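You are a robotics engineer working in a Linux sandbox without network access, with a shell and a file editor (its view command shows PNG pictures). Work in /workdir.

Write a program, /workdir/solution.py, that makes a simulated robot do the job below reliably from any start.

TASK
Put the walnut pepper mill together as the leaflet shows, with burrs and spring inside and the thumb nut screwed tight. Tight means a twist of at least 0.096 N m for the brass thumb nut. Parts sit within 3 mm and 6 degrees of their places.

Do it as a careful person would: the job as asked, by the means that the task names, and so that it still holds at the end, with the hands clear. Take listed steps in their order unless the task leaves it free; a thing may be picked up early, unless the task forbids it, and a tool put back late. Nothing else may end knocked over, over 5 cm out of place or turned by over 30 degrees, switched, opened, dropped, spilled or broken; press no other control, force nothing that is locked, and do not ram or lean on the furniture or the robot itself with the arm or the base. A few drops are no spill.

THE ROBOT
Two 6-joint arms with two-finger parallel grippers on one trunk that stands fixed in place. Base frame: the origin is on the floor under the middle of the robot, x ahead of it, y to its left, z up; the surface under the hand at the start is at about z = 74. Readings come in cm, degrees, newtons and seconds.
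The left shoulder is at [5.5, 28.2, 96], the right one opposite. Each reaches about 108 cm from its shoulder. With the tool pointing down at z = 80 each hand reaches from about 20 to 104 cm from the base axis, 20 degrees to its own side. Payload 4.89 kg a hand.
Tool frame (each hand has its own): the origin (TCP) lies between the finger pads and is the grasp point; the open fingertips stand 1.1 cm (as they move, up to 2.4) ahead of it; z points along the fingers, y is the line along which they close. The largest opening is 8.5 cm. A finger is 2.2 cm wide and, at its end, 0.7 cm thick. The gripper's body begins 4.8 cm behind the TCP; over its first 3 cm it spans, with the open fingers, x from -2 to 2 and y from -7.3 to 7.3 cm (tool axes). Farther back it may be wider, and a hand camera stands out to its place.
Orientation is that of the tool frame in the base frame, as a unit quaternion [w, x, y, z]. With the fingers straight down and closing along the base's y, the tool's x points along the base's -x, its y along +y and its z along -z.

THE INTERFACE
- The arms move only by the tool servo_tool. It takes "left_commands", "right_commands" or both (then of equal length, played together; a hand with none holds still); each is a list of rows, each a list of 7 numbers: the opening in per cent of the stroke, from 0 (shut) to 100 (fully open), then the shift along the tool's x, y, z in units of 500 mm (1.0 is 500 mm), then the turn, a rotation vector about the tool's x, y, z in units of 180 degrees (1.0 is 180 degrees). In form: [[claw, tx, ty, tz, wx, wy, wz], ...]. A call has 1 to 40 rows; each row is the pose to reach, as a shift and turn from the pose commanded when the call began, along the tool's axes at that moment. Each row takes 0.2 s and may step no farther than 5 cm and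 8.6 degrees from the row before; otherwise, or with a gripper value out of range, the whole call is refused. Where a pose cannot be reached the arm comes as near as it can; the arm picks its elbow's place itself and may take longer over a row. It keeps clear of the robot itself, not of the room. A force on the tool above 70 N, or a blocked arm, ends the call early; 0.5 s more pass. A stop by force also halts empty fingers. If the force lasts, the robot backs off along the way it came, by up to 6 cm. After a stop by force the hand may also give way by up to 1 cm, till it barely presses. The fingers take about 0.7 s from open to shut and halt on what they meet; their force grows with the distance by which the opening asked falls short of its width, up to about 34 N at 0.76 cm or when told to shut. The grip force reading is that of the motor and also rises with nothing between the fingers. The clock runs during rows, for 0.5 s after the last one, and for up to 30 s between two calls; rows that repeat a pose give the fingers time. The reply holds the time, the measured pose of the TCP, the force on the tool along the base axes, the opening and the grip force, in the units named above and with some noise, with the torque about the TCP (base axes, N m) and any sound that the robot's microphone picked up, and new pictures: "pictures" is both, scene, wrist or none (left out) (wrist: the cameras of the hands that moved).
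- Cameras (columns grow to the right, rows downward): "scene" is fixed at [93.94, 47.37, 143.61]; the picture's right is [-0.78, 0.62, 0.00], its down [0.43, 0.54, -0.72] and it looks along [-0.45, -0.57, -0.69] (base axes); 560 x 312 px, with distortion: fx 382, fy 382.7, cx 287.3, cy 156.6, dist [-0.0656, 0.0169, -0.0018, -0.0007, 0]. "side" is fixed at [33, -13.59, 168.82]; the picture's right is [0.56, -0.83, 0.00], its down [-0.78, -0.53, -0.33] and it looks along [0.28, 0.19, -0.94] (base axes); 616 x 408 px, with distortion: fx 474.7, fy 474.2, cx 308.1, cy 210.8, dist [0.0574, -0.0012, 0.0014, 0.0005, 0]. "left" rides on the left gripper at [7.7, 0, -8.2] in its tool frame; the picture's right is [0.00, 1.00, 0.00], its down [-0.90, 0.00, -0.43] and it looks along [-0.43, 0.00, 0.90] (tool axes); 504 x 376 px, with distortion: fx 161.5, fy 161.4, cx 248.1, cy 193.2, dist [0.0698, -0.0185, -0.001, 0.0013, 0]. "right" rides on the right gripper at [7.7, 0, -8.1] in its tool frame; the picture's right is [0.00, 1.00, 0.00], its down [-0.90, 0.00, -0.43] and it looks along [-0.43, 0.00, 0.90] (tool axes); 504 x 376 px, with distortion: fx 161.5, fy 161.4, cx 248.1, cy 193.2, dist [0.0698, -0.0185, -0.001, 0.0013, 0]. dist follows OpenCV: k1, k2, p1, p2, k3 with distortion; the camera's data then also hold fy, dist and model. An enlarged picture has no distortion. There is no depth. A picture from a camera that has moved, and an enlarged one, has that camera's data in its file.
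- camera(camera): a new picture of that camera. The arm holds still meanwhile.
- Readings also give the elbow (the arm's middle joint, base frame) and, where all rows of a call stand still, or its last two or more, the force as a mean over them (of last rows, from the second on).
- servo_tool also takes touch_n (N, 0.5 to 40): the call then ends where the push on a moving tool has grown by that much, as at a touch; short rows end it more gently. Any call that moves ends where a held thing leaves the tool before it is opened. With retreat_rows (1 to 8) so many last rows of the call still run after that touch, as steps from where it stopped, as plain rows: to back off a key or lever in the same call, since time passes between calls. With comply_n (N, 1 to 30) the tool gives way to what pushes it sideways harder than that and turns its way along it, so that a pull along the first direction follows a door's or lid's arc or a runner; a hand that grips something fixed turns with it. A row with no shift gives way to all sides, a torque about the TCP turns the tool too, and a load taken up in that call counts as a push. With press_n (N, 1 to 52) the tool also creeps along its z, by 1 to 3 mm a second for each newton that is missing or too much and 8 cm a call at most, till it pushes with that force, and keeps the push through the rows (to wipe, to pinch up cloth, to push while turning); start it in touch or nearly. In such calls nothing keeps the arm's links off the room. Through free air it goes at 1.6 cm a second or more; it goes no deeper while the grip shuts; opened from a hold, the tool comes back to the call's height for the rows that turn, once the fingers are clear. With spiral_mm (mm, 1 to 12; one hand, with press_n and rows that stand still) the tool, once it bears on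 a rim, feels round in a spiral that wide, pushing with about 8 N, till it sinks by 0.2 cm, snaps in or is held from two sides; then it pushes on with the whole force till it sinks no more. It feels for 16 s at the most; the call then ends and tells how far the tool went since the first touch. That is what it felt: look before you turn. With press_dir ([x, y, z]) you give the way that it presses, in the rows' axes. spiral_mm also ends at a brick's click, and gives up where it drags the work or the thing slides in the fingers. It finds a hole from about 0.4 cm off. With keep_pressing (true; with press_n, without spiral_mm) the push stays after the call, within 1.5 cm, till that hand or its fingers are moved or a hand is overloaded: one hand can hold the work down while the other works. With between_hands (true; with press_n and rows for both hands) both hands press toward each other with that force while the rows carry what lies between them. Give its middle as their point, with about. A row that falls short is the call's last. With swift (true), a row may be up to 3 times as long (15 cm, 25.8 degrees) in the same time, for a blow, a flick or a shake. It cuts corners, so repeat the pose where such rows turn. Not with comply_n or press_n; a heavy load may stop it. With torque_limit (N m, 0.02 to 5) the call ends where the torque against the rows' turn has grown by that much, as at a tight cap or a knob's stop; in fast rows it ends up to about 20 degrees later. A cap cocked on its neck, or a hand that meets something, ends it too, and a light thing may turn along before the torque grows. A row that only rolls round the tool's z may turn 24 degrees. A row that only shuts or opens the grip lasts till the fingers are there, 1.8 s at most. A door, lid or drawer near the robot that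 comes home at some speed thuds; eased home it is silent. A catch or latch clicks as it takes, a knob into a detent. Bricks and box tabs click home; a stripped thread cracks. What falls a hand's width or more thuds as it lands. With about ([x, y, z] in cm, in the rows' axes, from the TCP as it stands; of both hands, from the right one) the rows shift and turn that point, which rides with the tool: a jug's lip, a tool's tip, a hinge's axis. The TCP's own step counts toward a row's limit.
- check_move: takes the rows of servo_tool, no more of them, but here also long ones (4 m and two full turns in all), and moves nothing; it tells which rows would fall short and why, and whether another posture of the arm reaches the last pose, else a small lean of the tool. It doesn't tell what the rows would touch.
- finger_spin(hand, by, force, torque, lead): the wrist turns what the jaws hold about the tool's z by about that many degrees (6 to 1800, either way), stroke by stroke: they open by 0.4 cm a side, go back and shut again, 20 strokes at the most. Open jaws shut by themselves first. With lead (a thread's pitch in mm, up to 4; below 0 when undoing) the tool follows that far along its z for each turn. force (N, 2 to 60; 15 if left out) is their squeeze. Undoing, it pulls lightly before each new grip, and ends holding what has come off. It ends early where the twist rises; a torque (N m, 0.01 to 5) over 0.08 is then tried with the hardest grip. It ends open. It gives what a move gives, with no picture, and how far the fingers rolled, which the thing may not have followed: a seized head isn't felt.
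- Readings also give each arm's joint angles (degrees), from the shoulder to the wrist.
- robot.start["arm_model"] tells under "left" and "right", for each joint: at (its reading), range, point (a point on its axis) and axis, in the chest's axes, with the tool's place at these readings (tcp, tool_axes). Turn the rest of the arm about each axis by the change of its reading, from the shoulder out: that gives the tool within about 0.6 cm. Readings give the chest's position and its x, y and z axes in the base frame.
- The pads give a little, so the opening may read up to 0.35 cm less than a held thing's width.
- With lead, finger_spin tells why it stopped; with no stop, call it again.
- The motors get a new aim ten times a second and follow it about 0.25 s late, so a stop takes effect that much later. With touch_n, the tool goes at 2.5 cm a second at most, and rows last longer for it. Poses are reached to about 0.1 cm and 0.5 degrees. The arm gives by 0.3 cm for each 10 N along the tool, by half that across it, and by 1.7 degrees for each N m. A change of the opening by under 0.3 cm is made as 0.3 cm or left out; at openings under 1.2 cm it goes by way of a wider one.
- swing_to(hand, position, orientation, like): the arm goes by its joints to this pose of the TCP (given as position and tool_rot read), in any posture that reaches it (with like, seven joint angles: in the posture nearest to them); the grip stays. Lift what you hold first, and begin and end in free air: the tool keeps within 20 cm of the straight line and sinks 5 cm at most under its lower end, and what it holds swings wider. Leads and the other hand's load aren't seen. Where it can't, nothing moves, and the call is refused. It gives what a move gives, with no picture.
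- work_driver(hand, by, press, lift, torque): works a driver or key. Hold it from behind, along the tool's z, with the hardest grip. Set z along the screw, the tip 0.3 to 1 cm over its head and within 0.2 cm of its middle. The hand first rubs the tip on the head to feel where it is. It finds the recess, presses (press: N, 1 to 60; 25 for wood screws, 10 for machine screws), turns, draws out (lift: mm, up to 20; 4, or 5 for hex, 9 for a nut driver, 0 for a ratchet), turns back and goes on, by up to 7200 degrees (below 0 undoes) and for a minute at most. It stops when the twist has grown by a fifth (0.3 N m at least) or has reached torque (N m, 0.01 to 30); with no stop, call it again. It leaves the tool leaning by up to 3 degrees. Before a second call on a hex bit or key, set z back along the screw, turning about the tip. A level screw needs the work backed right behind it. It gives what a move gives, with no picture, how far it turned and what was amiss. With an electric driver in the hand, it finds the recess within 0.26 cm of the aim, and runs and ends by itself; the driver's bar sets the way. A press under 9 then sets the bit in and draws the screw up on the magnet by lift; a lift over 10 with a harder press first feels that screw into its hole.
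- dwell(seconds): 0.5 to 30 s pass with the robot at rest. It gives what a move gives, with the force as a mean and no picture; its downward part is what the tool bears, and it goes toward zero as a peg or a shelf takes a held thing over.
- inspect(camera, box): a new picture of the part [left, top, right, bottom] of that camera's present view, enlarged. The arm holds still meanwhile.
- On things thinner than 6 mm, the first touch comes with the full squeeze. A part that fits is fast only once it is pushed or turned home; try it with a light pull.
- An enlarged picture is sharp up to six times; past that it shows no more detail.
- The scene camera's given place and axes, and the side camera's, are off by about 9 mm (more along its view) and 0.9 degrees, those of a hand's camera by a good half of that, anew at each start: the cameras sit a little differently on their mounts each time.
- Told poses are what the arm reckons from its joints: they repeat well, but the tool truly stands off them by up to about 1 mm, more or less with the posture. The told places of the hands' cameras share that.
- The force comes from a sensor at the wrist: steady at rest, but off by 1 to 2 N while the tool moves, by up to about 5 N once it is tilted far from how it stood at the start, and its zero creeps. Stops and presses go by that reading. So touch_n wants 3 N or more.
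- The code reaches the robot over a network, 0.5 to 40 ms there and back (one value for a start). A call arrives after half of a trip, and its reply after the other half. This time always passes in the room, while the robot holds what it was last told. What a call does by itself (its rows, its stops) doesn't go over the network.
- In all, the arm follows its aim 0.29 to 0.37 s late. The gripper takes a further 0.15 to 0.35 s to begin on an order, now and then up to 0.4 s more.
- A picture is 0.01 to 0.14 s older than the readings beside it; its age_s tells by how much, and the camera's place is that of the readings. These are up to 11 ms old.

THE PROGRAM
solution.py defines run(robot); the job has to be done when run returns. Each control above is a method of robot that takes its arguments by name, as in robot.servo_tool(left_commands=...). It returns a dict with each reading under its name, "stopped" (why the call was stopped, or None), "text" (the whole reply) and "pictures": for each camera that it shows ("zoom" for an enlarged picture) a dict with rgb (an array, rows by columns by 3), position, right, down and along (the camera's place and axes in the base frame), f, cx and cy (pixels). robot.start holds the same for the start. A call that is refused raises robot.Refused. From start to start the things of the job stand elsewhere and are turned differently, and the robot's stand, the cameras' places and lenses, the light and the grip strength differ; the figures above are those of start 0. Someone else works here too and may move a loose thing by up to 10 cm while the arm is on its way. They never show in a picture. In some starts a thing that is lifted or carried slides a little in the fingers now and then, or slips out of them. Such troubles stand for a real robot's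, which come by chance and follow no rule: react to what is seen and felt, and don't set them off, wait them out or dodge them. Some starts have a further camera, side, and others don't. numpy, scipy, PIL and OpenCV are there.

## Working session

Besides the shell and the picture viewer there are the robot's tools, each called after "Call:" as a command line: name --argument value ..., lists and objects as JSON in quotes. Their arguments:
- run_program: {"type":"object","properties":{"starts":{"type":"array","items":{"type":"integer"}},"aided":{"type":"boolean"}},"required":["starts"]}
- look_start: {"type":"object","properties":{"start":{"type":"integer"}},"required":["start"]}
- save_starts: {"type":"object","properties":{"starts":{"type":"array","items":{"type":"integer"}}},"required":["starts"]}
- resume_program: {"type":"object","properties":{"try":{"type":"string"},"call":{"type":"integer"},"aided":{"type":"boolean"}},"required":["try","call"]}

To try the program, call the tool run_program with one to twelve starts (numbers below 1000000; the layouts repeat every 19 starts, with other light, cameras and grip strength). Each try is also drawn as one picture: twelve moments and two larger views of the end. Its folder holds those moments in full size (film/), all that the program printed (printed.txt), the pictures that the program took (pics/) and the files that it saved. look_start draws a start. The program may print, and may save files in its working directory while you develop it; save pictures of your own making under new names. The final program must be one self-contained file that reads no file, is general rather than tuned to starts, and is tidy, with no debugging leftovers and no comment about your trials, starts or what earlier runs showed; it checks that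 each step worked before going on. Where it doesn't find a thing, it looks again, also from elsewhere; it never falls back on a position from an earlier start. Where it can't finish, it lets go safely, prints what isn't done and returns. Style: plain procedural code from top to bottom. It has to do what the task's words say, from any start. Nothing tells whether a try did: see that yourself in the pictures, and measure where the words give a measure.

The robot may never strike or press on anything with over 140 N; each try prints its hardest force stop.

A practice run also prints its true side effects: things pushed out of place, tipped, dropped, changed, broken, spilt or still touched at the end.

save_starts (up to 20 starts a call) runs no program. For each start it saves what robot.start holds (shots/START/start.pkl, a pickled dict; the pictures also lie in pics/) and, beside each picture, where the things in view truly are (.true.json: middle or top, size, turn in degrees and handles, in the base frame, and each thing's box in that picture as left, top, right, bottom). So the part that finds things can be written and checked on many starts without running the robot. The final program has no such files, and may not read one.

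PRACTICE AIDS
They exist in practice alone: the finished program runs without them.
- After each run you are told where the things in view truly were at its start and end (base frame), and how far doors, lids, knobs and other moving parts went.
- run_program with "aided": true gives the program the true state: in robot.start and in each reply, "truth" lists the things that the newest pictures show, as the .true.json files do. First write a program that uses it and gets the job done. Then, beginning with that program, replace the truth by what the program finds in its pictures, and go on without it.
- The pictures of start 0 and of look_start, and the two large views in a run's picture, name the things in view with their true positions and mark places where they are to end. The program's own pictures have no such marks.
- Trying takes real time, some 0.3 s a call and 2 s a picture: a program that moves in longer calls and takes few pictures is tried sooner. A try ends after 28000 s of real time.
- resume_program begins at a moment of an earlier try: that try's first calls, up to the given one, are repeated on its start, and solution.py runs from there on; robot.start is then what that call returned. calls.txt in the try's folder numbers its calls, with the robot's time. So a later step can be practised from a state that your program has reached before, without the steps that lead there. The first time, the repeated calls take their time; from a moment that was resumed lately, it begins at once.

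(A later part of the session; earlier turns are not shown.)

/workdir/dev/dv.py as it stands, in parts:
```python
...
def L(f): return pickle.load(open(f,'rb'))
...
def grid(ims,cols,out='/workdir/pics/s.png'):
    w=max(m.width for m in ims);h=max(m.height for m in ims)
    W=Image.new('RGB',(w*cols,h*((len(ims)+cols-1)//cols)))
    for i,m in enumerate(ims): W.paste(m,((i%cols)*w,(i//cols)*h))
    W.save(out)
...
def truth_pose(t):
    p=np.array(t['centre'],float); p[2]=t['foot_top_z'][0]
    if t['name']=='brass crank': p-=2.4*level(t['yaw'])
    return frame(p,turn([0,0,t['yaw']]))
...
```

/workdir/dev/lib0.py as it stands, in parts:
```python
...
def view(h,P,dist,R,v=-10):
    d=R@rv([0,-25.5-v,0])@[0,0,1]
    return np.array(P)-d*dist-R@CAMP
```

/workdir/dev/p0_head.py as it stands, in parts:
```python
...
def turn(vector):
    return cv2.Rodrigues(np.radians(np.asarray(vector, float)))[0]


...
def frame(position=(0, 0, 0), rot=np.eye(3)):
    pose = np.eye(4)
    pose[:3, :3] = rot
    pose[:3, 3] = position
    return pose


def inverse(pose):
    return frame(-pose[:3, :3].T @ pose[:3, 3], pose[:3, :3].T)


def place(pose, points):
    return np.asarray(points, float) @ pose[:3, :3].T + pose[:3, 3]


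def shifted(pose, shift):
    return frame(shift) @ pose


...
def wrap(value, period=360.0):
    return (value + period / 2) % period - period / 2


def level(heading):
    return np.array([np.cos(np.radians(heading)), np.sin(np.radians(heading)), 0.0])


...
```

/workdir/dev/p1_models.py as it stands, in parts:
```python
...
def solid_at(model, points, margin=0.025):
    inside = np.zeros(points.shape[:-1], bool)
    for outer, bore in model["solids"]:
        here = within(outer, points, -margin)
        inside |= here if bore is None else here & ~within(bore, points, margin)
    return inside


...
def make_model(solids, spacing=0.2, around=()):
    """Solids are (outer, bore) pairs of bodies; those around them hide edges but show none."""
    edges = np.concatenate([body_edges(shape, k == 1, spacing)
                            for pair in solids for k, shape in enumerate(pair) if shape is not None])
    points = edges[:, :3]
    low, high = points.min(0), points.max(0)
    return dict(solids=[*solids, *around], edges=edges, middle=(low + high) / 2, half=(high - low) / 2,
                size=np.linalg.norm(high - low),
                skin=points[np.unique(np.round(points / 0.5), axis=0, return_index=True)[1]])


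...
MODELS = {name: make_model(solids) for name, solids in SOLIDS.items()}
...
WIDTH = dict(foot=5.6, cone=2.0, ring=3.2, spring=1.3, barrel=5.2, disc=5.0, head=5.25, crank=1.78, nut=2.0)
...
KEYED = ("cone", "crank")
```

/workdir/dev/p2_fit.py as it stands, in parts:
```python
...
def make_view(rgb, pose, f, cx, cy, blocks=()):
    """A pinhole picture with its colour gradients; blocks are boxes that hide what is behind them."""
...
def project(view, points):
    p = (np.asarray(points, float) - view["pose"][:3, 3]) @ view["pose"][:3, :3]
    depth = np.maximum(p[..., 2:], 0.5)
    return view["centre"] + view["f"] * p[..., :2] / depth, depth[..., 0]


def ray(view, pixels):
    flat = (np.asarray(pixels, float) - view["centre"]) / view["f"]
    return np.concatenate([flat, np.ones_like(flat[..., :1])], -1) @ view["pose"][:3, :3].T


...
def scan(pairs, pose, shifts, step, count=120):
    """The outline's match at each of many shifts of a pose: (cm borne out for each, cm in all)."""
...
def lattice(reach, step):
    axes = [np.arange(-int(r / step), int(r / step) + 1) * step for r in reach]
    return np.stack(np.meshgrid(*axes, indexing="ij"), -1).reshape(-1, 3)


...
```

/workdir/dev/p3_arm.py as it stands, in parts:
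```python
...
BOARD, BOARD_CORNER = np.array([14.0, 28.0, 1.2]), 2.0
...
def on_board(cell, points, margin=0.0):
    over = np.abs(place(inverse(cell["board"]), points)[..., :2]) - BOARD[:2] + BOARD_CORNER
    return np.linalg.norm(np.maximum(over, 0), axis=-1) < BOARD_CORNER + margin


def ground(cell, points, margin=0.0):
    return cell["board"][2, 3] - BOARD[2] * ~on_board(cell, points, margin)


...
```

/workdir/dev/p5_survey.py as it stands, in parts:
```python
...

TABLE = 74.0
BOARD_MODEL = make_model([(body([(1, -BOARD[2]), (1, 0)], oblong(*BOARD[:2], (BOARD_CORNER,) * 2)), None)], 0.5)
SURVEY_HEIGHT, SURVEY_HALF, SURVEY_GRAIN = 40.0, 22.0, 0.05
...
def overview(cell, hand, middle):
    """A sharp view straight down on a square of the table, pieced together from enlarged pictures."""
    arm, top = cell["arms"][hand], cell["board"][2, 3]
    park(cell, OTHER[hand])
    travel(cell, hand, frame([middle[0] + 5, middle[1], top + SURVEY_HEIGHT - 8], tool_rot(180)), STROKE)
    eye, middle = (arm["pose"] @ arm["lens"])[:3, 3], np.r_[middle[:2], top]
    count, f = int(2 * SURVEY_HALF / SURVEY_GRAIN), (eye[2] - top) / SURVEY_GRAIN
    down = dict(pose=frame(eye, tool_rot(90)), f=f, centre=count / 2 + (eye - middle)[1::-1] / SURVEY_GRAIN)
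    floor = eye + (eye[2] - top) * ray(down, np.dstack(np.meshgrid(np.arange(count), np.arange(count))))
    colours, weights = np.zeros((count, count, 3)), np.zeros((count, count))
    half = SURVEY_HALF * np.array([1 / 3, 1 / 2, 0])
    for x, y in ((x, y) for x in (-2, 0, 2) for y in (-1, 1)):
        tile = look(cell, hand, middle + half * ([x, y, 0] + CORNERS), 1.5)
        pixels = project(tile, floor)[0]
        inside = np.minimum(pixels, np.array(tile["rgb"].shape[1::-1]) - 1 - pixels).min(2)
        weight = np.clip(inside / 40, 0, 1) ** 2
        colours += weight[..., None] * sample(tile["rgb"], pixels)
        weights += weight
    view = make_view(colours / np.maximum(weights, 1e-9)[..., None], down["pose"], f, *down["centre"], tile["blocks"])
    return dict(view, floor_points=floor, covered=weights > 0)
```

Call:
run_program --starts '[20,21,22,23,24,29,30,31,35,37]' --aided true

```text
start 20: the program ran to its end; ended at 22 s after 28 calls; force stops 0; side effects: none; picture: runs/016_start20/film.png
truly, at the start (base frame, cm): mill foot middle [70.8, 15.9, 82.6], turned 173.0 degrees; white cone burr middle [50.0, 13.2, 76.0], turned -64.0 degrees; grey ring burr middle [43.4, 0.5, 74.9], turned 37.0 degrees; steel spring middle [62.9, -1.6, 76.4], turned 87.0 degrees; walnut barrel middle [65.9, 26.1, 79.6], turned 100.0 degrees; brass bearing disc middle [69.3, 2.4, 75.7], turned -41.0 degrees; walnut mill head middle [61.3, -22.9, 76.4], turned -17.0 degrees; brass crank middle [55.0, 8.0, 76.3], turned -33.0 degrees; brass thumb nut middle [43.4, 12.1, 74.9], turned -17.0 degrees; pepper mill leaflet middle [87.4, 0.3, 87.3], turned -90.0 degrees; grey plastic board middle [60.9, 4.5, 74.6], turned -90.0 degrees
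truly, at the end (base frame, cm): mill foot middle [70.8, 15.9, 82.6], turned 173.0 degrees; white cone burr middle [50.0, 13.2, 76.0], turned -64.0 degrees; grey ring burr middle [43.4, 0.5, 74.9], turned 37.0 degrees; steel spring middle [62.9, -1.6, 76.4], turned 87.0 degrees; walnut barrel middle [65.9, 26.1, 79.6], turned 100.0 degrees; brass bearing disc middle [69.3, 2.4, 75.7], turned -41.0 degrees; walnut mill head middle [61.3, -22.9, 76.4], turned -17.0 degrees; brass crank middle [55.0, 8.0, 76.3], turned -33.0 degrees; brass thumb nut middle [43.4, 12.1, 74.9], turned -17.0 degrees; grey plastic board middle [60.9, 4.5, 74.6], turned -90.0 degrees; pepper mill leaflet middle [87.4, 0.3, 87.3], turned -90.0 degrees; brown gift box right inner wall middle [34.5, 75.8, 74.1], turned to -0.0 degrees (shut 90.0, open 0.0)
truly, parts that move: brown gift box right inner wall turns from 90 (shut) to 0 (open) degrees: -0 at the start, -0 to -0 on the way, -0 at the end
[np.True_, np.True_] board err [ 0.02 -0.04 -0.18] -0.2 0.83

start 21: the program ran to its end; ended at 24 s after 28 calls; force stops 0; side effects: none; picture: runs/016_start21/film.png
truly, at the start (base frame, cm): mill foot middle [66.6, 17.9, 82.6], turned 52.0 degrees; white cone burr middle [58.7, 18.5, 76.0], turned 18.0 degrees; grey ring burr middle [55.0, 13.8, 75.5], turned 126.0 degrees; steel spring middle [75.9, 15.6, 76.4], turned 28.0 degrees; walnut barrel middle [70.2, 31.3, 79.6], turned -100.0 degrees; brass bearing disc middle [79.3, 5.8, 75.7], turned 90.0 degrees; walnut mill head middle [70.3, -5.9, 76.4], turned 146.0 degrees; brass crank middle [60.4, -12.3, 76.3], turned -158.0 degrees; brass thumb nut middle [56.7, 5.7, 76.1], turned -28.0 degrees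; herb rub tin middle [43.8, 71.5, 75.2], turned -79.0 degrees; grey plastic board middle [70.5, 9.6, 74.6], turned -90.0 degrees; brown gift box right inner wall middle [44.5, 80.8, 74.1], turned to -0.0 degrees (shut 90.0, open 0.0)
truly, at the end (base frame, cm): mill foot middle [66.6, 17.9, 82.6], turned 52.0 degrees; white cone burr middle [58.7, 18.5, 76.0], turned 18.0 degrees; grey ring burr middle [55.0, 13.8, 75.5], turned 126.0 degrees; steel spring middle [75.9, 15.6, 76.4], turned 28.0 degrees; walnut barrel middle [70.2, 31.3, 79.6], turned -100.0 degrees; brass bearing disc middle [79.3, 5.8, 75.7], turned 90.0 degrees; walnut mill head middle [70.3, -5.9, 76.4], turned 146.0 degrees; brass crank middle [60.4, -12.3, 76.3], turned -158.0 degrees; brass thumb nut middle [56.7, 5.7, 76.1], turned -28.0 degrees; grey plastic board middle [70.5, 9.6, 74.6], turned -90.0 degrees; herb rub tin middle [43.8, 71.5, 75.2], turned -79.0 degrees; pepper mill leaflet middle [97.4, 7.6, 87.3], turned -90.0 degrees
truly, parts that move: brown gift box right inner wall turns from 90 (shut) to 0 (open) degrees: -0 at the start, -0 to -0 on the way, -0 at the end
[np.True_, np.True_] board err [-0.02  0.05 -0.26] 0.3 0.85

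start 22: the program ran to its end; ended at 23 s after 28 calls; force stops 0; side effects: none; picture: runs/016_start22/film.png
truly, at the start (base frame, cm): mill foot middle [61.7, -18.6, 82.6], turned -38.0 degrees; white cone burr middle [60.6, -5.9, 76.0], turned 178.0 degrees; grey ring burr middle [50.6, -13.4, 75.6], turned -123.0 degrees; steel spring middle [76.8, -19.6, 76.4], turned -38.0 degrees; walnut barrel middle [73.6, 13.9, 79.6], turned -13.0 degrees; brass bearing disc middle [71.0, -17.8, 75.7], turned 133.0 degrees; walnut mill head middle [76.8, -9.1, 76.4], turned 102.0 degrees; brass crank middle [54.9, -6.6, 76.3], turned 93.0 degrees; brass thumb nut middle [50.5, -3.0, 74.9], turned 4.0 degrees; grey plastic board middle [65.8, -12.0, 74.6], turned -90.0 degrees
truly, at the end (base frame, cm): mill foot middle [61.7, -18.6, 82.6], turned -38.0 degrees; white cone burr middle [60.6, -5.9, 76.0], turned 178.0 degrees; grey ring burr middle [50.6, -13.4, 75.6], turned -123.0 degrees; steel spring middle [76.8, -19.6, 76.4], turned -38.0 degrees; walnut barrel middle [73.6, 13.9, 79.6], turned -13.0 degrees; brass bearing disc middle [71.0, -17.8, 75.7], turned 133.0 degrees; walnut mill head middle [76.8, -9.1, 76.4], turned 102.0 degrees; brass crank middle [54.9, -6.6, 76.3], turned 93.0 degrees; brass thumb nut middle [50.5, -3.0, 74.9], turned 4.0 degrees; herb rub tin middle [38.8, 51.5, 75.2], turned -79.0 degrees; brown gift box right inner wall middle [39.5, 60.8, 74.1], turned to -0.0 degrees (shut 90.0, open 0.0); brown gift box right wall top middle [39.5, 63.8, 74.1], turned to -0.0 degrees (shut 90.0, open 0.0); grey plastic board middle [65.8, -12.0, 74.6], turned -90.0 degrees; brown gift box right back ear middle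 [47.2, 67.8, 74.1], turned to 0.0 degrees (shut 90.0, open 0.0); brown gift box right outer wall middle [39.5, 66.9, 74.1], turned to -0.0 degrees (shut 90.0, open 0.0); brown gift box right lid wing middle [55.2, 68.8, 74.1], turned to 0.0 degrees (shut 90.0, open 0.0)
truly, parts that move: brown gift box right inner wall turns from 90 (shut) to 0 (open) degrees: -0 at the start, -0 to -0 on the way, -0 at the end; brown gift box right wall top turns from 90 (shut) to 0 (open) degrees: -0 at the start, -0 to -0 on the way, -0 at the end; brown gift box right back ear turns from 90 (shut) to 0 (open) degrees: 0 at the start, 0 to 0 on the way, 0 at the end; brown gift box right outer wall turns from 90 (shut) to 0 (open) degrees: -0 at the start, -0 to -0 on the way, -0 at the end; brown gift box right lid wing turns from 90 (shut) to 0 (open) degrees: 0 at the start, 0 to 0 on the way, 0 at the end; brown gift box right front ear turns from 90 (shut) to 0 (open) degrees: -0 at the start, -0 to -0 on the way, -0 at the end
[np.True_, np.True_] board err [ 0.02 -0.1  -0.22] 0.1 0.78

start 23: the program ran to its end; ended at 22 s after 28 calls; force stops 0; side effects: none; picture: runs/016_start23/film.png
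truly, at the start (base frame, cm): mill foot middle [61.3, 1.3, 82.6], turned -90.0 degrees; white cone burr middle [55.6, -1.1, 76.0], turned 1.0 degrees; grey ring burr middle [53.7, 3.4, 76.1], turned 138.0 degrees; steel spring middle [77.2, -16.1, 76.4], turned 28.0 degrees; walnut barrel middle [66.0, 25.7, 79.6], turned 151.0 degrees; brass bearing disc middle [74.6, 5.1, 75.7], turned -112.0 degrees; walnut mill head middle [64.8, -16.3, 76.4], turned 177.0 degrees; brass crank middle [49.7, -8.9, 75.9], turned -125.0 degrees; brass thumb nut middle [55.8, -16.3, 76.1], turned 65.0 degrees; grey plastic board middle [64.8, 1.3, 74.6], turned -90.0 degrees; pepper mill leaflet middle [93.0, 1.1, 87.3], turned -89.0 degrees
truly, at the end (base frame, cm): mill foot middle [61.3, 1.3, 82.6], turned -90.0 degrees; white cone burr middle [55.6, -1.1, 76.0], turned 1.0 degrees; grey ring burr middle [53.7, 3.4, 76.1], turned 138.0 degrees; steel spring middle [77.2, -16.1, 76.4], turned 28.0 degrees; walnut barrel middle [66.0, 25.7, 79.6], turned 151.0 degrees; brass bearing disc middle [74.6, 5.1, 75.7], turned -112.0 degrees; walnut mill head middle [64.8, -16.3, 76.4], turned 177.0 degrees; brass crank middle [49.7, -8.9, 75.9], turned -125.0 degrees; brass thumb nut middle [55.8, -16.3, 76.1], turned 65.0 degrees; herb rub tin middle [38.8, 61.5, 75.2], turned -79.0 degrees; grey plastic board middle [64.8, 1.3, 74.6], turned -90.0 degrees; brown gift box right inner wall middle [39.5, 70.8, 74.1], turned to -0.0 degrees (shut 90.0, open 0.0); pepper mill leaflet middle [93.0, 1.1, 87.3], turned -89.0 degrees; brown gift box right wall top middle [39.5, 73.8, 74.1], turned to -0.0 degrees (shut 90.0, open 0.0); brown gift box right outer wall middle [39.5,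 76.9, 74.1], turned to -0.0 degrees (shut 90.0, open 0.0); brown gift box right back ear middle [47.3, 77.8, 74.1], turned to 0.0 degrees (shut 90.0, open 0.0)
truly, parts that move: brown gift box right inner wall turns from 90 (shut) to 0 (open) degrees: -0 at the start, -0 to -0 on the way, -0 at the end; brown gift box right wall top turns from 90 (shut) to 0 (open) degrees: -0 at the start, -0 to -0 on the way, -0 at the end; brown gift box right outer wall turns from 90 (shut) to 0 (open) degrees: -0 at the start, -0 to -0 on the way, -0 at the end; brown gift box right back ear turns from 90 (shut) to 0 (open) degrees: 0 at the start, 0 to 0 on the way, 0 at the end
[np.True_, np.True_] board err [ 0.06 -0.01 -0.26] 0.5 0.87

start 24: the program ran to its end; ended at 22 s after 28 calls; force stops 0; side effects: none; picture: runs/016_start24/film.png
truly, at the start (base frame, cm): mill foot middle [73.9, 13.2, 82.6], turned 138.0 degrees; white cone burr middle [59.0, -7.0, 76.0], turned -144.0 degrees; grey ring burr middle [50.1, -11.1, 74.9], turned -14.0 degrees; steel spring middle [73.3, -4.9, 76.4], turned 161.0 degrees; walnut barrel middle [65.8, 22.8, 79.6], turned 13.0 degrees; brass bearing disc middle [72.9, -28.0, 75.7], turned 5.0 degrees; walnut mill head middle [64.9, -21.7, 76.4], turned -101.0 degrees; brass crank middle [50.1, 7.5, 75.9], turned -163.0 degrees; brass thumb nut middle [48.2, -16.2, 74.9], turned -82.0 degrees; grey plastic board middle [65.8, -3.8, 74.6], turned -90.0 degrees; pepper mill leaflet middle [92.7, 1.4, 87.3], turned -90.0 degrees
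truly, at the end (base frame, cm): mill foot middle [73.9, 13.2, 82.6], turned 138.0 degrees; white cone burr middle [59.0, -7.0, 76.0], turned -144.0 degrees; grey ring burr middle [50.1, -11.1, 74.9], turned -14.0 degrees; steel spring middle [73.3, -4.9, 76.4], turned 161.0 degrees; walnut barrel middle [65.8, 22.8, 79.6], turned 13.0 degrees; brass bearing disc middle [72.9, -28.0, 75.7], turned 5.0 degrees; walnut mill head middle [64.9, -21.7, 76.4], turned -101.0 degrees; brass crank middle [50.1, 7.5, 75.9], turned -163.0 degrees; brass thumb nut middle [48.2, -16.2, 74.9], turned -82.0 degrees; grey plastic board middle [65.8, -3.8, 74.6], turned -90.0 degrees; brown gift box right inner wall middle [39.5, 70.8, 74.1], turned to -0.0 degrees (shut 90.0, open 0.0); brown gift box right wall top middle [39.5, 73.8, 74.1], turned to -0.0 degrees (shut 90.0, open 0.0); pepper mill leaflet middle [92.7, 1.4, 87.3], turned -90.0 degrees; brown gift box right outer wall middle [39.5, 76.9, 74.1], turned to -0.0 degrees (shut 90.0, open 0.0); brown gift box right back ear middle [47.3, 77.8, 74.1], turned to 0.0 degrees (shut 90.0, open 0.0)
truly, parts that move: brown gift box right inner wall turns from 90 (shut) to 0 (open) degrees: -0 at the start, -0 to -0 on the way, -0 at the end; brown gift box right wall top turns from 90 (shut) to 0 (open) degrees: -0 at the start, -0 to -0 on the way, -0 at the end; brown gift box right outer wall turns from 90 (shut) to 0 (open) degrees: -0 at the start, -0 to -0 on the way, -0 at the end; brown gift box right back ear turns from 90 (shut) to 0 (open) degrees: 0 at the start, 0 to 0 on the way, 0 at the end
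[np.True_, np.True_] board err [ 0.01 -0.02 -0.3 ] 0.3 0.86

start 29: the program ran to its end; ended at 22 s after 28 calls; force stops 0; side effects: none; picture: runs/016_start29/film.png
truly, at the start (base frame, cm): mill foot middle [56.8, -29.7, 82.6], turned -94.0 degrees; white cone burr middle [53.0, -4.8, 76.0], turned 108.0 degrees; grey ring burr middle [44.4, 5.3, 74.9], turned 30.0 degrees; steel spring middle [65.6, -2.1, 76.4], turned -2.0 degrees; walnut barrel middle [59.1, 25.8, 79.6], turned 130.0 degrees; brass bearing disc middle [70.6, -29.2, 75.7], turned -90.0 degrees; walnut mill head middle [64.6, -9.6, 76.4], turned -38.0 degrees; brass crank middle [46.6, -26.1, 76.3], turned -177.0 degrees; brass thumb nut middle [55.2, -20.8, 76.1], turned 119.0 degrees; grey plastic board middle [60.8, -2.0, 74.6], turned -90.0 degrees
truly, at the end (base frame, cm): mill foot middle [56.8, -29.7, 82.6], turned -94.0 degrees; white cone burr middle [53.0, -4.8, 76.0], turned 108.0 degrees; grey ring burr middle [44.4, 5.3, 74.9], turned 30.0 degrees; steel spring middle [65.6, -2.1, 76.4], turned -2.0 degrees; walnut barrel middle [59.1, 25.8, 79.6], turned 130.0 degrees; brass bearing disc middle [70.6, -29.2, 75.7], turned -90.0 degrees; walnut mill head middle [64.6, -9.6, 76.4], turned -38.0 degrees; brass crank middle [46.6, -26.1, 76.3], turned -177.0 degrees; brass thumb nut middle [55.2, -20.8, 76.1], turned 119.0 degrees; herb rub tin middle [33.8, 61.5, 75.2], turned -79.0 degrees; grey plastic board middle [60.8, -2.0, 74.6], turned -90.0 degrees; brown gift box right inner wall middle [34.5, 70.8, 74.1], turned to -0.0 degrees (shut 90.0, open 0.0); pepper mill leaflet middle [87.4, 1.7, 87.3], turned -90.0 degrees; brown gift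 box right wall top middle [34.5, 73.8, 74.1], turned to -0.0 degrees (shut 90.0, open 0.0); brown gift box right back ear middle [42.3, 77.8, 74.1], turned to 0.0 degrees (shut 90.0, open 0.0)
truly, parts that move: brown gift box right inner wall turns from 90 (shut) to 0 (open) degrees: -0 at the start, -0 to -0 on the way, -0 at the end; brown gift box right wall top turns from 90 (shut) to 0 (open) degrees: -0 at the start, -0 to -0 on the way, -0 at the end; brown gift box right back ear turns from 90 (shut) to 0 (open) degrees: 0 at the start, 0 to 0 on the way, 0 at the end
[np.True_, np.True_] board err [-0.08 -0.04 -0.25] 0.1 0.79

start 30: the program ran to its end; ended at 25 s after 28 calls; force stops 0; side effects: none; picture: runs/016_start30/film.png
truly, at the start (base frame, cm): mill foot middle [84.1, 18.8, 82.6], turned -72.0 degrees; white cone burr middle [60.3, -6.9, 74.9], turned -79.0 degrees; grey ring burr middle [60.2, 7.1, 75.5], turned -56.0 degrees; steel spring middle [89.6, -10.2, 76.4], turned 11.0 degrees; walnut barrel middle [73.5, 27.5, 79.6], turned 123.0 degrees; brass bearing disc middle [78.4, 3.7, 75.7], turned 24.0 degrees; walnut mill head middle [81.5, -17.9, 76.4], turned -56.0 degrees; brass crank middle [65.1, -21.2, 76.3], turned -175.0 degrees; brass thumb nut middle [66.6, 0.7, 76.1], turned 119.0 degrees; grey plastic board middle [75.8, 3.0, 74.6], turned -90.0 degrees; herb rub tin middle [48.8, 66.5, 75.2], turned -79.0 degrees
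truly, at the end (base frame, cm): mill foot middle [84.1, 18.8, 82.6], turned -72.0 degrees; white cone burr middle [60.3, -6.9, 74.9], turned -79.0 degrees; grey ring burr middle [60.2, 7.1, 75.5], turned -56.0 degrees; steel spring middle [89.6, -10.2, 76.4], turned 11.0 degrees; walnut barrel middle [73.5, 27.5, 79.6], turned 123.0 degrees; brass bearing disc middle [78.4, 3.7, 75.7], turned 24.0 degrees; walnut mill head middle [81.5, -17.9, 76.4], turned -56.0 degrees; brass crank middle [65.1, -21.2, 76.3], turned -175.0 degrees; brass thumb nut middle [66.6, 0.7, 76.1], turned 119.0 degrees; herb rub tin middle [48.8, 66.5, 75.2], turned -79.0 degrees; grey plastic board middle [75.8, 3.0, 74.6], turned -90.0 degrees; pepper mill leaflet middle [102.6, 2.7, 87.3], turned -91.0 degrees; brown gift box right inner wall middle [49.5, 75.8, 74.1], turned to -0.0 degrees (shut 90.0, open 0.0)
truly, parts that move: brown gift box right inner wall turns from 90 (shut) to 0 (open) degrees: -0 at the start, -0 to -0 on the way, -0 at the end
[np.True_, np.True_] board err [ 0.03 -0.1  -0.29] -0.0 0.84

start 31: the program ran to its end; ended at 23 s after 28 calls; force stops 0; side effects: none; picture: runs/016_start31/film.png
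truly, at the start (base frame, cm): mill foot middle [57.5, -8.6, 82.6], turned -90.0 degrees; white cone burr middle [47.4, -28.9, 76.0], turned 136.0 degrees; grey ring burr middle [44.7, -3.3, 75.5], turned 88.0 degrees; steel spring middle [71.2, -3.7, 76.4], turned 162.0 degrees; walnut barrel middle [58.7, 14.3, 79.6], turned 51.0 degrees; brass bearing disc middle [66.1, -11.5, 75.7], turned 61.0 degrees; walnut mill head middle [66.7, -36.2, 76.4], turned -144.0 degrees; brass crank middle [50.3, -11.4, 76.3], turned -57.0 degrees; brass thumb nut middle [47.2, 1.4, 76.1], turned -165.0 degrees; grey plastic board middle [61.0, -8.6, 74.6], turned -90.0 degrees
truly, at the end (base frame, cm): mill foot middle [57.5, -8.6, 82.6], turned -90.0 degrees; white cone burr middle [47.4, -28.9, 76.0], turned 136.0 degrees; grey ring burr middle [44.7, -3.3, 75.5], turned 88.0 degrees; steel spring middle [71.2, -3.7, 76.4], turned 162.0 degrees; walnut barrel middle [58.7, 14.3, 79.6], turned 51.0 degrees; brass bearing disc middle [66.1, -11.5, 75.7], turned 61.0 degrees; walnut mill head middle [66.7, -36.2, 76.4], turned -144.0 degrees; brass crank middle [50.3, -11.4, 76.3], turned -57.0 degrees; brass thumb nut middle [47.2, 1.4, 76.1], turned -165.0 degrees; herb rub tin middle [33.8, 56.5, 75.2], turned -79.0 degrees; grey plastic board middle [61.0, -8.6, 74.6], turned -90.0 degrees; brown gift box right inner wall middle [34.5, 65.8, 74.1], turned to -0.0 degrees (shut 90.0, open 0.0); brown gift box right back ear middle [42.2, 72.8, 74.1], turned to 0.0 degrees (shut 90.0, open 0.0); brown gift box right lid wing middle [50.2, 73.8, 74.1], turned to 0.0 degrees (shut 90.0, open 0.0); pepper mill leaflet middle [87.5, -5.2, 87.3], turned -91.0 degrees
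truly, parts that move: brown gift box right inner wall turns from 90 (shut) to 0 (open) degrees: -0 at the start, -0 to -0 on the way, -0 at the end; brown gift box right back ear turns from 90 (shut) to 0 (open) degrees: 0 at the start, 0 to 0 on the way, 0 at the end; brown gift box right lid wing turns from 90 (shut) to 0 (open) degrees: 0 at the start, 0 to 0 on the way, 0 at the end; brown gift box right outer wall turns from 90 (shut) to 0 (open) degrees: -0 at the start, -0 to -0 on the way, -0 at the end
[np.True_, np.True_] board err [-0.01 -0.1  -0.29] -0.3 0.80

start 35: the program ran to its end; ended at 23 s after 28 calls; force stops 0; side effects: none; picture: runs/016_start35/film.png
truly, at the start (base frame, cm): mill foot middle [67.3, -2.0, 82.6], turned -90.0 degrees; white cone burr middle [55.8, 8.1, 75.0], turned 83.0 degrees; grey ring burr middle [65.5, 6.8, 76.1], turned 31.0 degrees; steel spring middle [76.9, -9.4, 76.4], turned 105.0 degrees; walnut barrel middle [71.8, 23.6, 79.6], turned 117.0 degrees; brass bearing disc middle [76.6, -1.6, 75.7], turned -30.0 degrees; walnut mill head middle [74.7, -27.4, 76.4], turned 28.0 degrees; brass crank middle [59.3, -22.9, 76.3], turned -27.0 degrees; brass thumb nut middle [59.2, -11.6, 76.1], turned 28.0 degrees; grey plastic board middle [70.8, -2.0, 74.6], turned -90.0 degrees; pepper mill leaflet middle [96.5, 2.7, 87.3], turned -91.0 degrees
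truly, at the end (base frame, cm): mill foot middle [67.3, -2.0, 82.6], turned -90.0 degrees; white cone burr middle [55.8, 8.1, 75.0], turned 83.0 degrees; grey ring burr middle [65.5, 6.8, 76.1], turned 31.0 degrees; steel spring middle [76.9, -9.4, 76.4], turned 105.0 degrees; walnut barrel middle [71.8, 23.6, 79.6], turned 117.0 degrees; brass bearing disc middle [76.6, -1.6, 75.7], turned -30.0 degrees; walnut mill head middle [74.7, -27.4, 76.4], turned 28.0 degrees; brass crank middle [59.3, -22.9, 76.3], turned -27.0 degrees; brass thumb nut middle [59.2, -11.6, 76.1], turned 28.0 degrees; herb rub tin middle [43.8, 61.5, 75.2], turned -79.0 degrees; grey plastic board middle [70.8, -2.0, 74.6], turned -90.0 degrees; brown gift box right inner wall middle [44.5, 70.8, 74.1], turned to -0.0 degrees (shut 90.0, open 0.0); brown gift box right wall top middle [44.5, 73.8, 74.1], turned to -0.0 degrees (shut 90.0, open 0.0); pepper mill leaflet middle [96.5, 2.7, 87.3], turned -91.0 degrees; brown gift box right outer wall middle [44.5, 76.9, 74.1], turned to -0.0 degrees (shut 90.0, open 0.0); brown gift box right back ear middle [52.3, 77.8, 74.1], turned to 0.0 degrees (shut 90.0, open 0.0)
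truly, parts that move: brown gift box right inner wall turns from 90 (shut) to 0 (open) degrees: -0 at the start, -0 to -0 on the way, -0 at the end; brown gift box right wall top turns from 90 (shut) to 0 (open) degrees: -0 at the start, -0 to -0 on the way, -0 at the end; brown gift box right outer wall turns from 90 (shut) to 0 (open) degrees: -0 at the start, -0 to -0 on the way, -0 at the end; brown gift box right back ear turns from 90 (shut) to 0 (open) degrees: 0 at the start, 0 to 0 on the way, 0 at the end
[np.True_, np.True_] board err [-0.08 -0.02 -0.28] -0.0 0.83

start 37: the program ran to its end; ended at 22 s after 28 calls; force stops 0; side effects: none; picture: runs/016_start37/film.png
truly, at the start (base frame, cm): mill foot middle [69.2, 7.9, 82.6], turned -57.0 degrees; white cone burr middle [43.7, 0.1, 74.8], turned -139.0 degrees; grey ring burr middle [55.6, 2.6, 76.1], turned 93.0 degrees; steel spring middle [73.6, -16.1, 76.4], turned -178.0 degrees; walnut barrel middle [40.5, 5.9, 76.7], turned -90.0 degrees; brass bearing disc middle [71.0, -2.3, 75.7], turned 113.0 degrees; walnut mill head middle [65.3, -13.6, 76.4], turned -73.0 degrees; brass crank middle [52.5, -36.6, 75.1], turned 159.0 degrees; brass thumb nut middle [51.9, -11.1, 76.1], turned -32.0 degrees; grey plastic board middle [60.8, -7.0, 74.6], turned -90.0 degrees
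truly, at the end (base frame, cm): mill foot middle [69.2, 7.9, 82.6], turned -57.0 degrees; white cone burr middle [43.7, 0.1, 74.8], turned -139.0 degrees; grey ring burr middle [55.6, 2.6, 76.1], turned 93.0 degrees; steel spring middle [73.6, -16.1, 76.4], turned -178.0 degrees; walnut barrel middle [40.5, 5.9, 76.7], turned -90.0 degrees; brass bearing disc middle [71.0, -2.3, 75.7], turned 113.0 degrees; walnut mill head middle [65.3, -13.6, 76.4], turned -73.0 degrees; brass crank middle [52.5, -36.6, 75.1], turned 159.0 degrees; brass thumb nut middle [51.9, -11.1, 76.1], turned -32.0 degrees; herb rub tin middle [33.8, 56.5, 75.2], turned -79.0 degrees; grey plastic board middle [60.8, -7.0, 74.6], turned -90.0 degrees; brown gift box right inner wall middle [34.5, 65.8, 74.1], turned to -0.0 degrees (shut 90.0, open 0.0); brown gift box right wall top middle [34.5, 68.8, 74.1], turned to -0.0 degrees (shut 90.0, open 0.0); brown gift box right back ear middle [42.3, 72.8, 74.1], turned to 0.0 degrees (shut 90.0, open 0.0); brown gift box right lid wing middle [50.2, 73.8, 74.1], turned to 0.0 degrees (shut 90.0, open 0.0); brown gift box right outer wall middle [34.5, 71.9, 74.1], turned to -0.0 degrees (shut 90.0, open 0.0)
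truly, parts that move: brown gift box right inner wall turns from 90 (shut) to 0 (open) degrees: -0 at the start, -0 to -0 on the way, -0 at the end; brown gift box right wall top turns from 90 (shut) to 0 (open) degrees: -0 at the start, -0 to -0 on the way, -0 at the end; brown gift box right back ear turns from 90 (shut) to 0 (open) degrees: 0 at the start, 0 to 0 on the way, 0 at the end; brown gift box right lid wing turns from 90 (shut) to 0 (open) degrees: 0 at the start, 0 to 0 on the way, 0 at the end; brown gift box right outer wall turns from 90 (shut) to 0 (open) degrees: -0 at the start, -0 to -0 on the way, -0 at the end
[np.True_, np.True_] board err [-0.01 -0.1  -0.27] 0.0 0.89
```

```bash
cd /workdir/dev; sed -i 's/body(\[(1, -BOARD\[2\]), (1, 0)\]/body([(1, -BOARD[2]), (1, -BOARD_BEVEL)]/; s/^TABLE = 74.0/TABLE, BOARD_BEVEL = 74.0, 0.25/' p5_survey.py
cat >> dv.py <<'E'
def MOS(f):
    z=L(f); v=make_view(cv2.imdecode(z['jpg'],1),z['pose'],z['f'],*z['c'],z['blocks']); n=len(v['image'])
    b=z['board'].copy(); b[2,3]+=0.25*('/016_' in f); eye=v['pose'][:3,3]
    v['covered']=np.unpackbits(z['covered'])[:n*n].reshape(n,n)>0
    v['floor_points']=eye+(eye[2]-b[2,3])*ray(v,np.dstack(np.meshgrid(np.arange(n),np.arange(n))))
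    return v,dict(board=b,parts={},done=[],arms=z['arms']),z['truth']
E
cat > t13.py <<'E'
from dv import *
def cornerness(v):
    xx,xy,yy=np.moveaxis(v['tensor'],2,0); tot=xx+yy
    w=tot/(tot+(2*v['floor'])**2)**2
    a,b,c=(cv2.GaussianBlur(np.float32(t*w),(0,0),12) for t in (xx,xy,yy))
    return (a+c)/2-np.sqrt(((a-c)/2)**2+b*b)
ims=[]
for f in ['../runs/016_start20/mos_left.pkl','../runs/016_start29/mos_right.pkl','../runs/016_start35/mos_right.pkl']:
    v,cell,T=MOS(f); c=cornerness(v); print(v['floor'],c.max())
    ims+=[Image.fromarray(v['rgb']).resize((560,560)),Image.fromarray(np.uint8(np.clip(c/0.15,0,1)**.5*255)).resize((560,560)).convert('RGB')]
grid(ims[::2]+ims[1::2],3)
E
python t13.py
```

```text
2.2712474 0.37754822
2.0786724 0.34417138
2.1253135 0.30902907
```

View /workdir/pics/s.png

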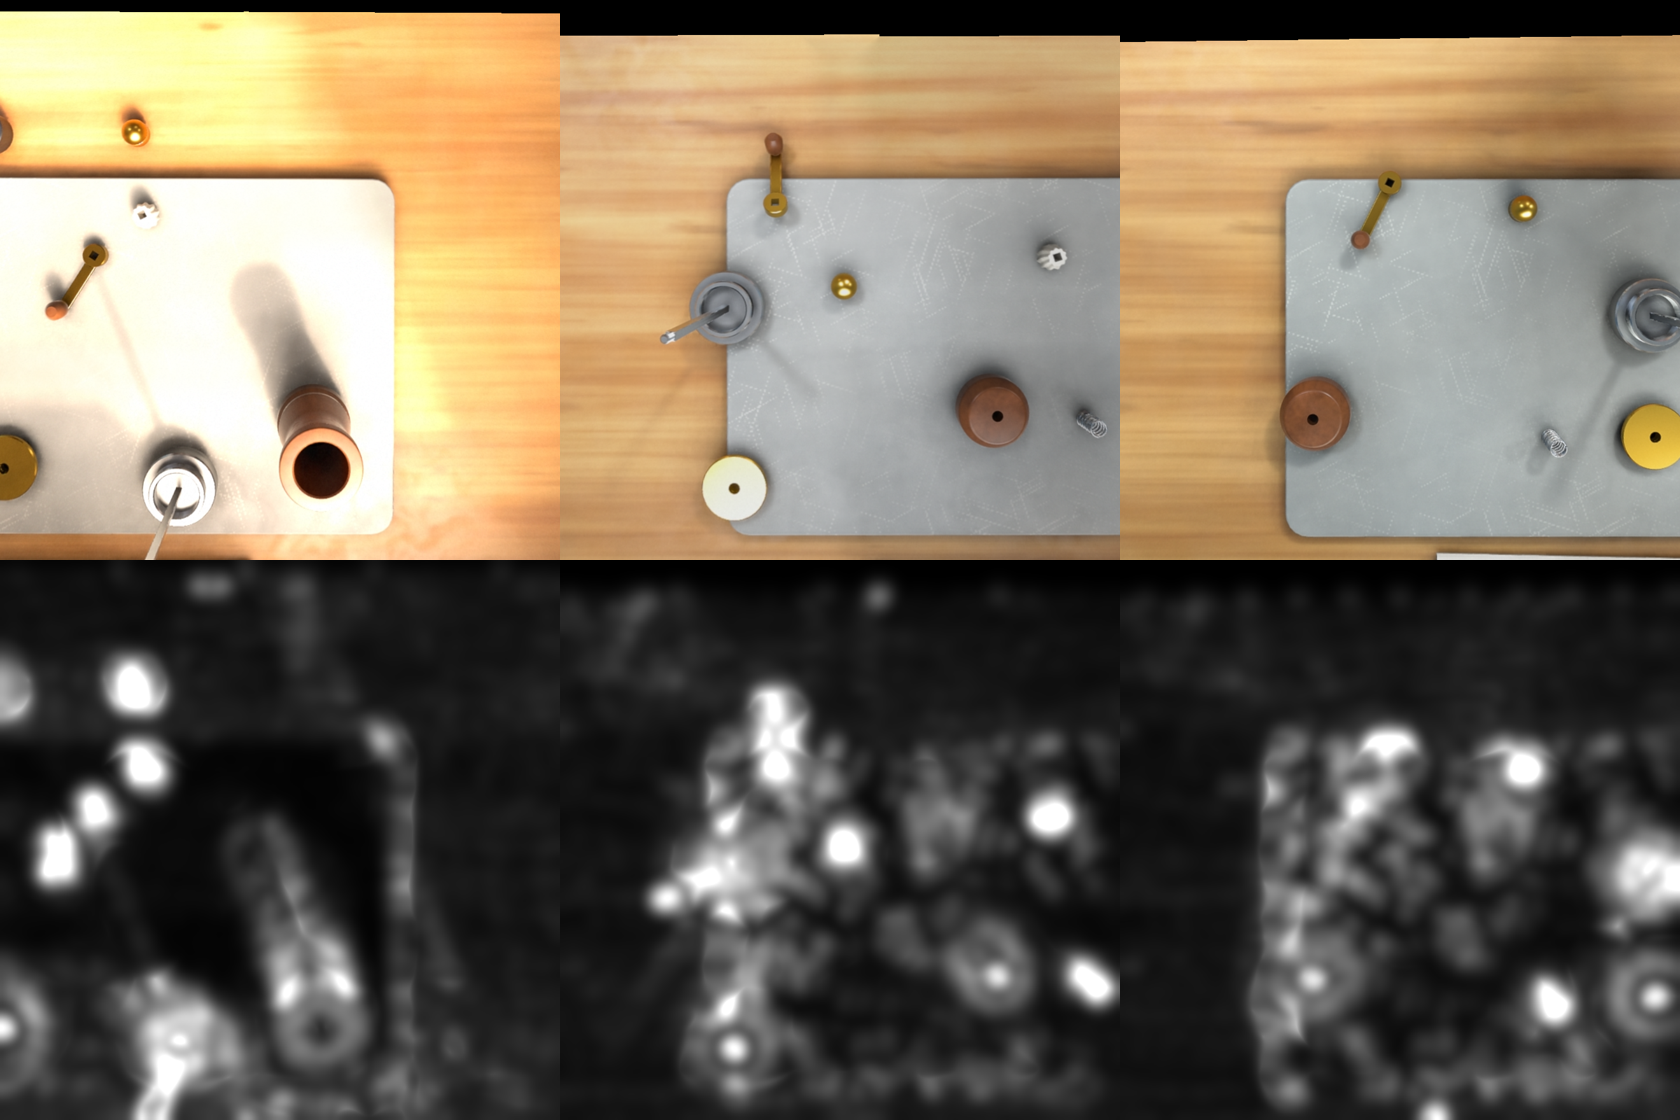

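```bash
cd /workdir/dev; sed -i 's/middle\[0\] + 5, middle\[1\]/middle[0] + 3.5, middle[1]/' p5_survey.py; cat >> p5_survey.py <<'E'


def busy_places(cell, view):
    """Where on the board or table a view has sharp edges that run in several directions, and how much so."""
    xx, xy, yy = np.moveaxis(view["tensor"], 2, 0)
    weight = (xx + yy) / (xx + yy + (4 * view["floor"]) ** 2) ** 2 * cv2.erode(np.uint8(view["covered"]), np.ones((9, 9)))
    xx, xy, yy = (cv2.GaussianBlur(np.float32(part * weight), (0, 0), 12) for part in (xx, xy, yy))
    busy = (xx + yy) / 2 - np.hypot((xx - yy) / 2, xy)
    behind = place(inverse(cell["board"]), view["floor_points"])[..., 0] > BOARD[0] + 2
    return (busy > 0.02) & ~behind


def resting_turns(cell, name):
    """The rotations in which a part may lie: standing, leaning on the board's edge, toppled or upside down."""
    if name == "crank":
        return [turn([0, 0, heading]) @ turn(tip) for tip in ([0, 0, 0], [90, 0, 0], [-90, 0, 0], [0, 163, 0])
                for heading in range(0, 360, 10)]
    standing = [turn([0, 0, heading]) for heading in dict(cone=(0, 15, 30, 45, 60, 75), foot=(0, 30, 60)).get(name, (0,))]
    leaning = [cell["board"][:3, :3] @ turn(level(heading) * (27 if name == "ring" else 18))
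               for heading in range(0, 360, 90) if WIDTH[name] > 3]
    toppled = [turn(level(heading) * TOPPLED[name]) for heading in range(0, 360, 15) if name in TOPPLED]
    return standing + leaning + toppled + [turn([180, 0, 0])] * (name != "foot")


def sightings(cell, name, view, busy):
    """The likeliest poses of a part in a view from above, from a scan of all busy places."""
    model, eye, step = MODELS[name], view["pose"][:3, 3], 0.25
    reach = int(min(model["half"].max(), 2.5) / SURVEY_GRAIN)
    near = cv2.dilate(np.uint8(busy), np.ones((reach, reach)))[::5, ::5] > 0
    floor = view["floor_points"][::5, ::5][near]
    zones = np.floor((floor[:, :2] - eye[:2]) / 15 + 0.5) @ [1, 10]
    found = []
    for rot in resting_turns(cell, name):
        rise = ((model["middle"] - model["skin"]) @ rot[2]).max()
        heights = ground(cell, floor, -0.5) + rise
        middles = eye + (floor - eye) * ((heights - eye[2]) / (floor[:, 2] - eye[2]))[:, None]
        for zone in np.unique(zones):
            group = middles[zones == zone]
            pose = frame(group.mean(0) - rot @ model["middle"], rot)
            shifts = group - group.mean(0)
            borne, total = scan([(model, view)], pose, shifts, step, 80)
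            found.append((borne.max() - 0.25 * total, shifted(pose, shifts[borne.argmax()])))
    return [pose for _, pose in sorted(found, key=lambda pair: -pair[0])]
E
cat >> p1_models.py <<'E'
E
sed -i 's/^KEYED = ("cone", "crank")/KEYED = ("cone", "crank")\nTOPPLED = dict(cone=80, ring=90, spring=90, barrel=89, head=90, nut=90)/' p1_models.py
cat > t14.py <<'E'
from dv import *
for f in sorted(glob.glob('../runs/016_*/mos_*.pkl'))[:2]:
    v,cell,T=MOS(f); t0=time.time(); busy=busy_places(cell,v); print(f,busy.mean(),time.time()-t0)
    for n in MODELS:
        t0=time.time(); S=sightings(cell,n,v,busy); c=np.array(T[n]['centre'])
        inview=np.abs(c-v['floor_points'][440,440])[:2].max()<20
        e=[np.linalg.norm(place(p,MODELS[n]['middle'])-c) for p in S]
        print(n,'%.1fs'%(time.time()-t0),len(S),inview,np.round(e[:8],1))
E
python t14.py
```

```text
../runs/016_start20/mos_left.pkl 0.06630940082644628 0.06098365783691406
foot 0.5s 56 True [1.3 1.3 1.3 1.8 2.4 2.  2.5 1.1]
cone 0.6s 248 True [6.6 6.9 6.9 6.7 6.9 6.7 6.9 6.6]
ring 0.7s 240 False [31.5 30.6 31.2 31.2 30.9 31.1 12.4 32.6]
spring 0.4s 208 False [14.9 14.9 14.9 14.9 18.2 18.2 18.8 20. ]
barrel 1.0s 240 True [0.1 0.4 1.4 1.9 1.5 9.4 9.6 9.4]
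disc 0.2s 48 False [13.6 13.7 13.8 13.7 14.1 14.  14.1 23.8]
head 0.7s 240 False [40.1 39.8 40.2 50.1 40.1 40.4 50.2 40.1]
crank 4.3s 1152 True [ 0.1  8.2  8.6 18.9 10.5 11.5 19.6 11.5]
nut 0.5s 208 True [ 0.2  0.2 27.4  6.9 10.  27.2 27.4 25.1]
../runs/016_start20/mos_right.pkl 0.017990702479338844 0.05974435806274414
foot 0.4s 49 False [39.9 40.4 39.9 40.1 38.  32.1 39.5 32.1]
cone 0.5s 217 False [14.6 14.5 14.6 13.5 14.6 14.7 13.7 13.5]
ring 0.6s 210 True [ 0.2  0.2  0.7  0.7  1.1  1.   1.3 26.2]
spring 0.3s 182 True [ 0.1  0.1 19.6 19.6 19.8 19.6 19.8 19.6]
barrel 0.8s 210 False [48.3 48.8 48.1 47.7 47.9 48.2 25.8 27.4]
disc 0.2s 42 True [ 0.1 26.7 27.  26.1 26.7 26.3  0.4  0.6]
head 0.5s 210 True [ 0.3 25.8  0.2  0.5  0.5  0.5  0.7 25.7]
crank 3.2s 1008 False [10.3 13.3 14.  13.3 10.4 14.  13.4 14.1]
nut 0.4s 182 False [11.9 11.6 11.4 11.4 11.4 11.4 40.3 11.4]
```

```bash
cd /workdir/dev; python - <<'E'
s=open('p1_models.py').read()
s=s.replace('''    return dict(solids=[*solids, *around], edges=edges, middle=(low + high) / 2, half=(high - low) / 2,
''','''    return dict(solids=[*solids, *around], edges=edges, middle=(low + high) / 2, half=(high - low) / 2,
''')
open('p1_models.py','w').write(s)
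E
cat > t15.py <<'E'
from dv import *
import collections
R=collections.defaultdict(list)
for f in sorted(glob.glob('../runs/016_*/mos_*.pkl')):
    v,cell,T=MOS(f); ob=on_board(cell,v['floor_points'],-1)&v['covered']
    px=v['image'][ob]; lum=px.mean(1); white=np.median(px[(lum<=np.percentile(lum,60))&(lum>np.percentile(lum,15))],0)
    im=v['image']/white
    hsv=cv2.cvtColor(np.float32(im),cv2.COLOR_RGB2HSV)
    tb=hsv[~on_board(cell,v['floor_points'],2)&v['covered']]; R['table'].append(np.r_[np.percentile(tb[:,0],[15,50,85]),np.percentile(tb[:,1],[15,50,85])*100,np.percentile(tb[:,2],[15,50,85])*100])
    for n,M in MODELS.items():
        t=T[n]
        if t['tilt']>3 or np.abs(np.array(t['centre'])-v['floor_points'][440,440])[:2].max()>19: continue
        core=M['middle']+lattice(M['half'],0.2); core=core[solid_at(M,core,0)]
        u=project(v,place(truth_pose(t),core))[0]; u=u[((u>0)&(u<879)).all(1)].astype(int); c=hsv[u[:,1],u[:,0]]
        R[n].append(np.r_[np.percentile(wrap(c[:,0]),[15,50,85]),np.percentile(c[:,1],[15,50,85])*100,np.percentile(c[:,2],[15,50,85])*100])
for n,a in R.items():
    a=np.array(a); print(n,len(a),'min',np.int32(a.min(0)),'med',np.int32(np.median(a,0)),'max',np.int32(a.max(0)))
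print(np.int32(R['disc']))
E
python t15.py
```

```text
table 20 min [ 28  30  32  24  38  46  99 100 103] med [ 29  31  34  41  47  52 115 125 127] max [ 33  38  68  47  51  54 146 167 168]
foot 10 min [-147 -139 -107    1    2    4   45   59   73] med [-138 -128    5    1    4    6   54   84  104] max [-113  -23   30    5    9   13   66  116  132]
cone 8 min [-155 -141    1    1    4    7   67  106  116] med [-136  -14   37    2    5   11   88  116  138] max [ 28  35  51   6  12  22 133 152 171]
barrel 9 min [13 16 19 22 39 49 14 54 82] med [17 19 21 30 46 59 17 60 89] max [ 19  21  25  41  55  67  29  82 103]
crank 7 min [19 30 37 36 58 73 42 51 75] med [20 35 40 45 59 74 61 71 84] max [21 38 42 55 64 79 74 84 98]
nut 9 min [30 33 40 32 68 76 60 70 97] med [ 34  40  45  44  72  80  71  83 116] max [ 38  41  50  57  81  91  86 104 147]
ring 6 min [-144 -140 -112    2    6    8   22   40   51] med [-140 -124   11    4    9   23   30   45   61] max [-117    7   26    6   18   59   38   53   68]
spring 9 min [-150 -140 -115    0    1    4   49   62   84] med [-140 -121   -4    0    2    5   67   82   97] max [-127  -69   36    2    3    8   76   95  111]
disc 10 min [-154 -142 -141    2    5    5   53   56   57] med [-40 -39  49   5   9  14 128 132 134] max [ 52  72 124  77  79  80 150 150 151]
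head 10 min [15 16 20 23 29 56 48 75 84] med [18 19 21 34 46 59 56 82 90] max [19 21 22 53 58 63 71 88 96]
[[-154 -140  117    5   10   13  136  143  151]
 [-145 -142 -141   11   13   13  136  142  143]
 [  39   40   41   77   79   80   53   56   57]
 [  52   56   61   39   46   54  137  137  138]
 [-120 -118 -113    5    5    5  115  116  117]
 [  45   53   56    4    8   15  150  150  151]
 [  45   72  124    2    7   20  118  119  120]
 [-147 -135  117    2    5    7  133  134  139]
 [  40   41   41   75   76   77   66   68   70]
 [-138 -131 -127    3    6    7  123  130  130]]
```

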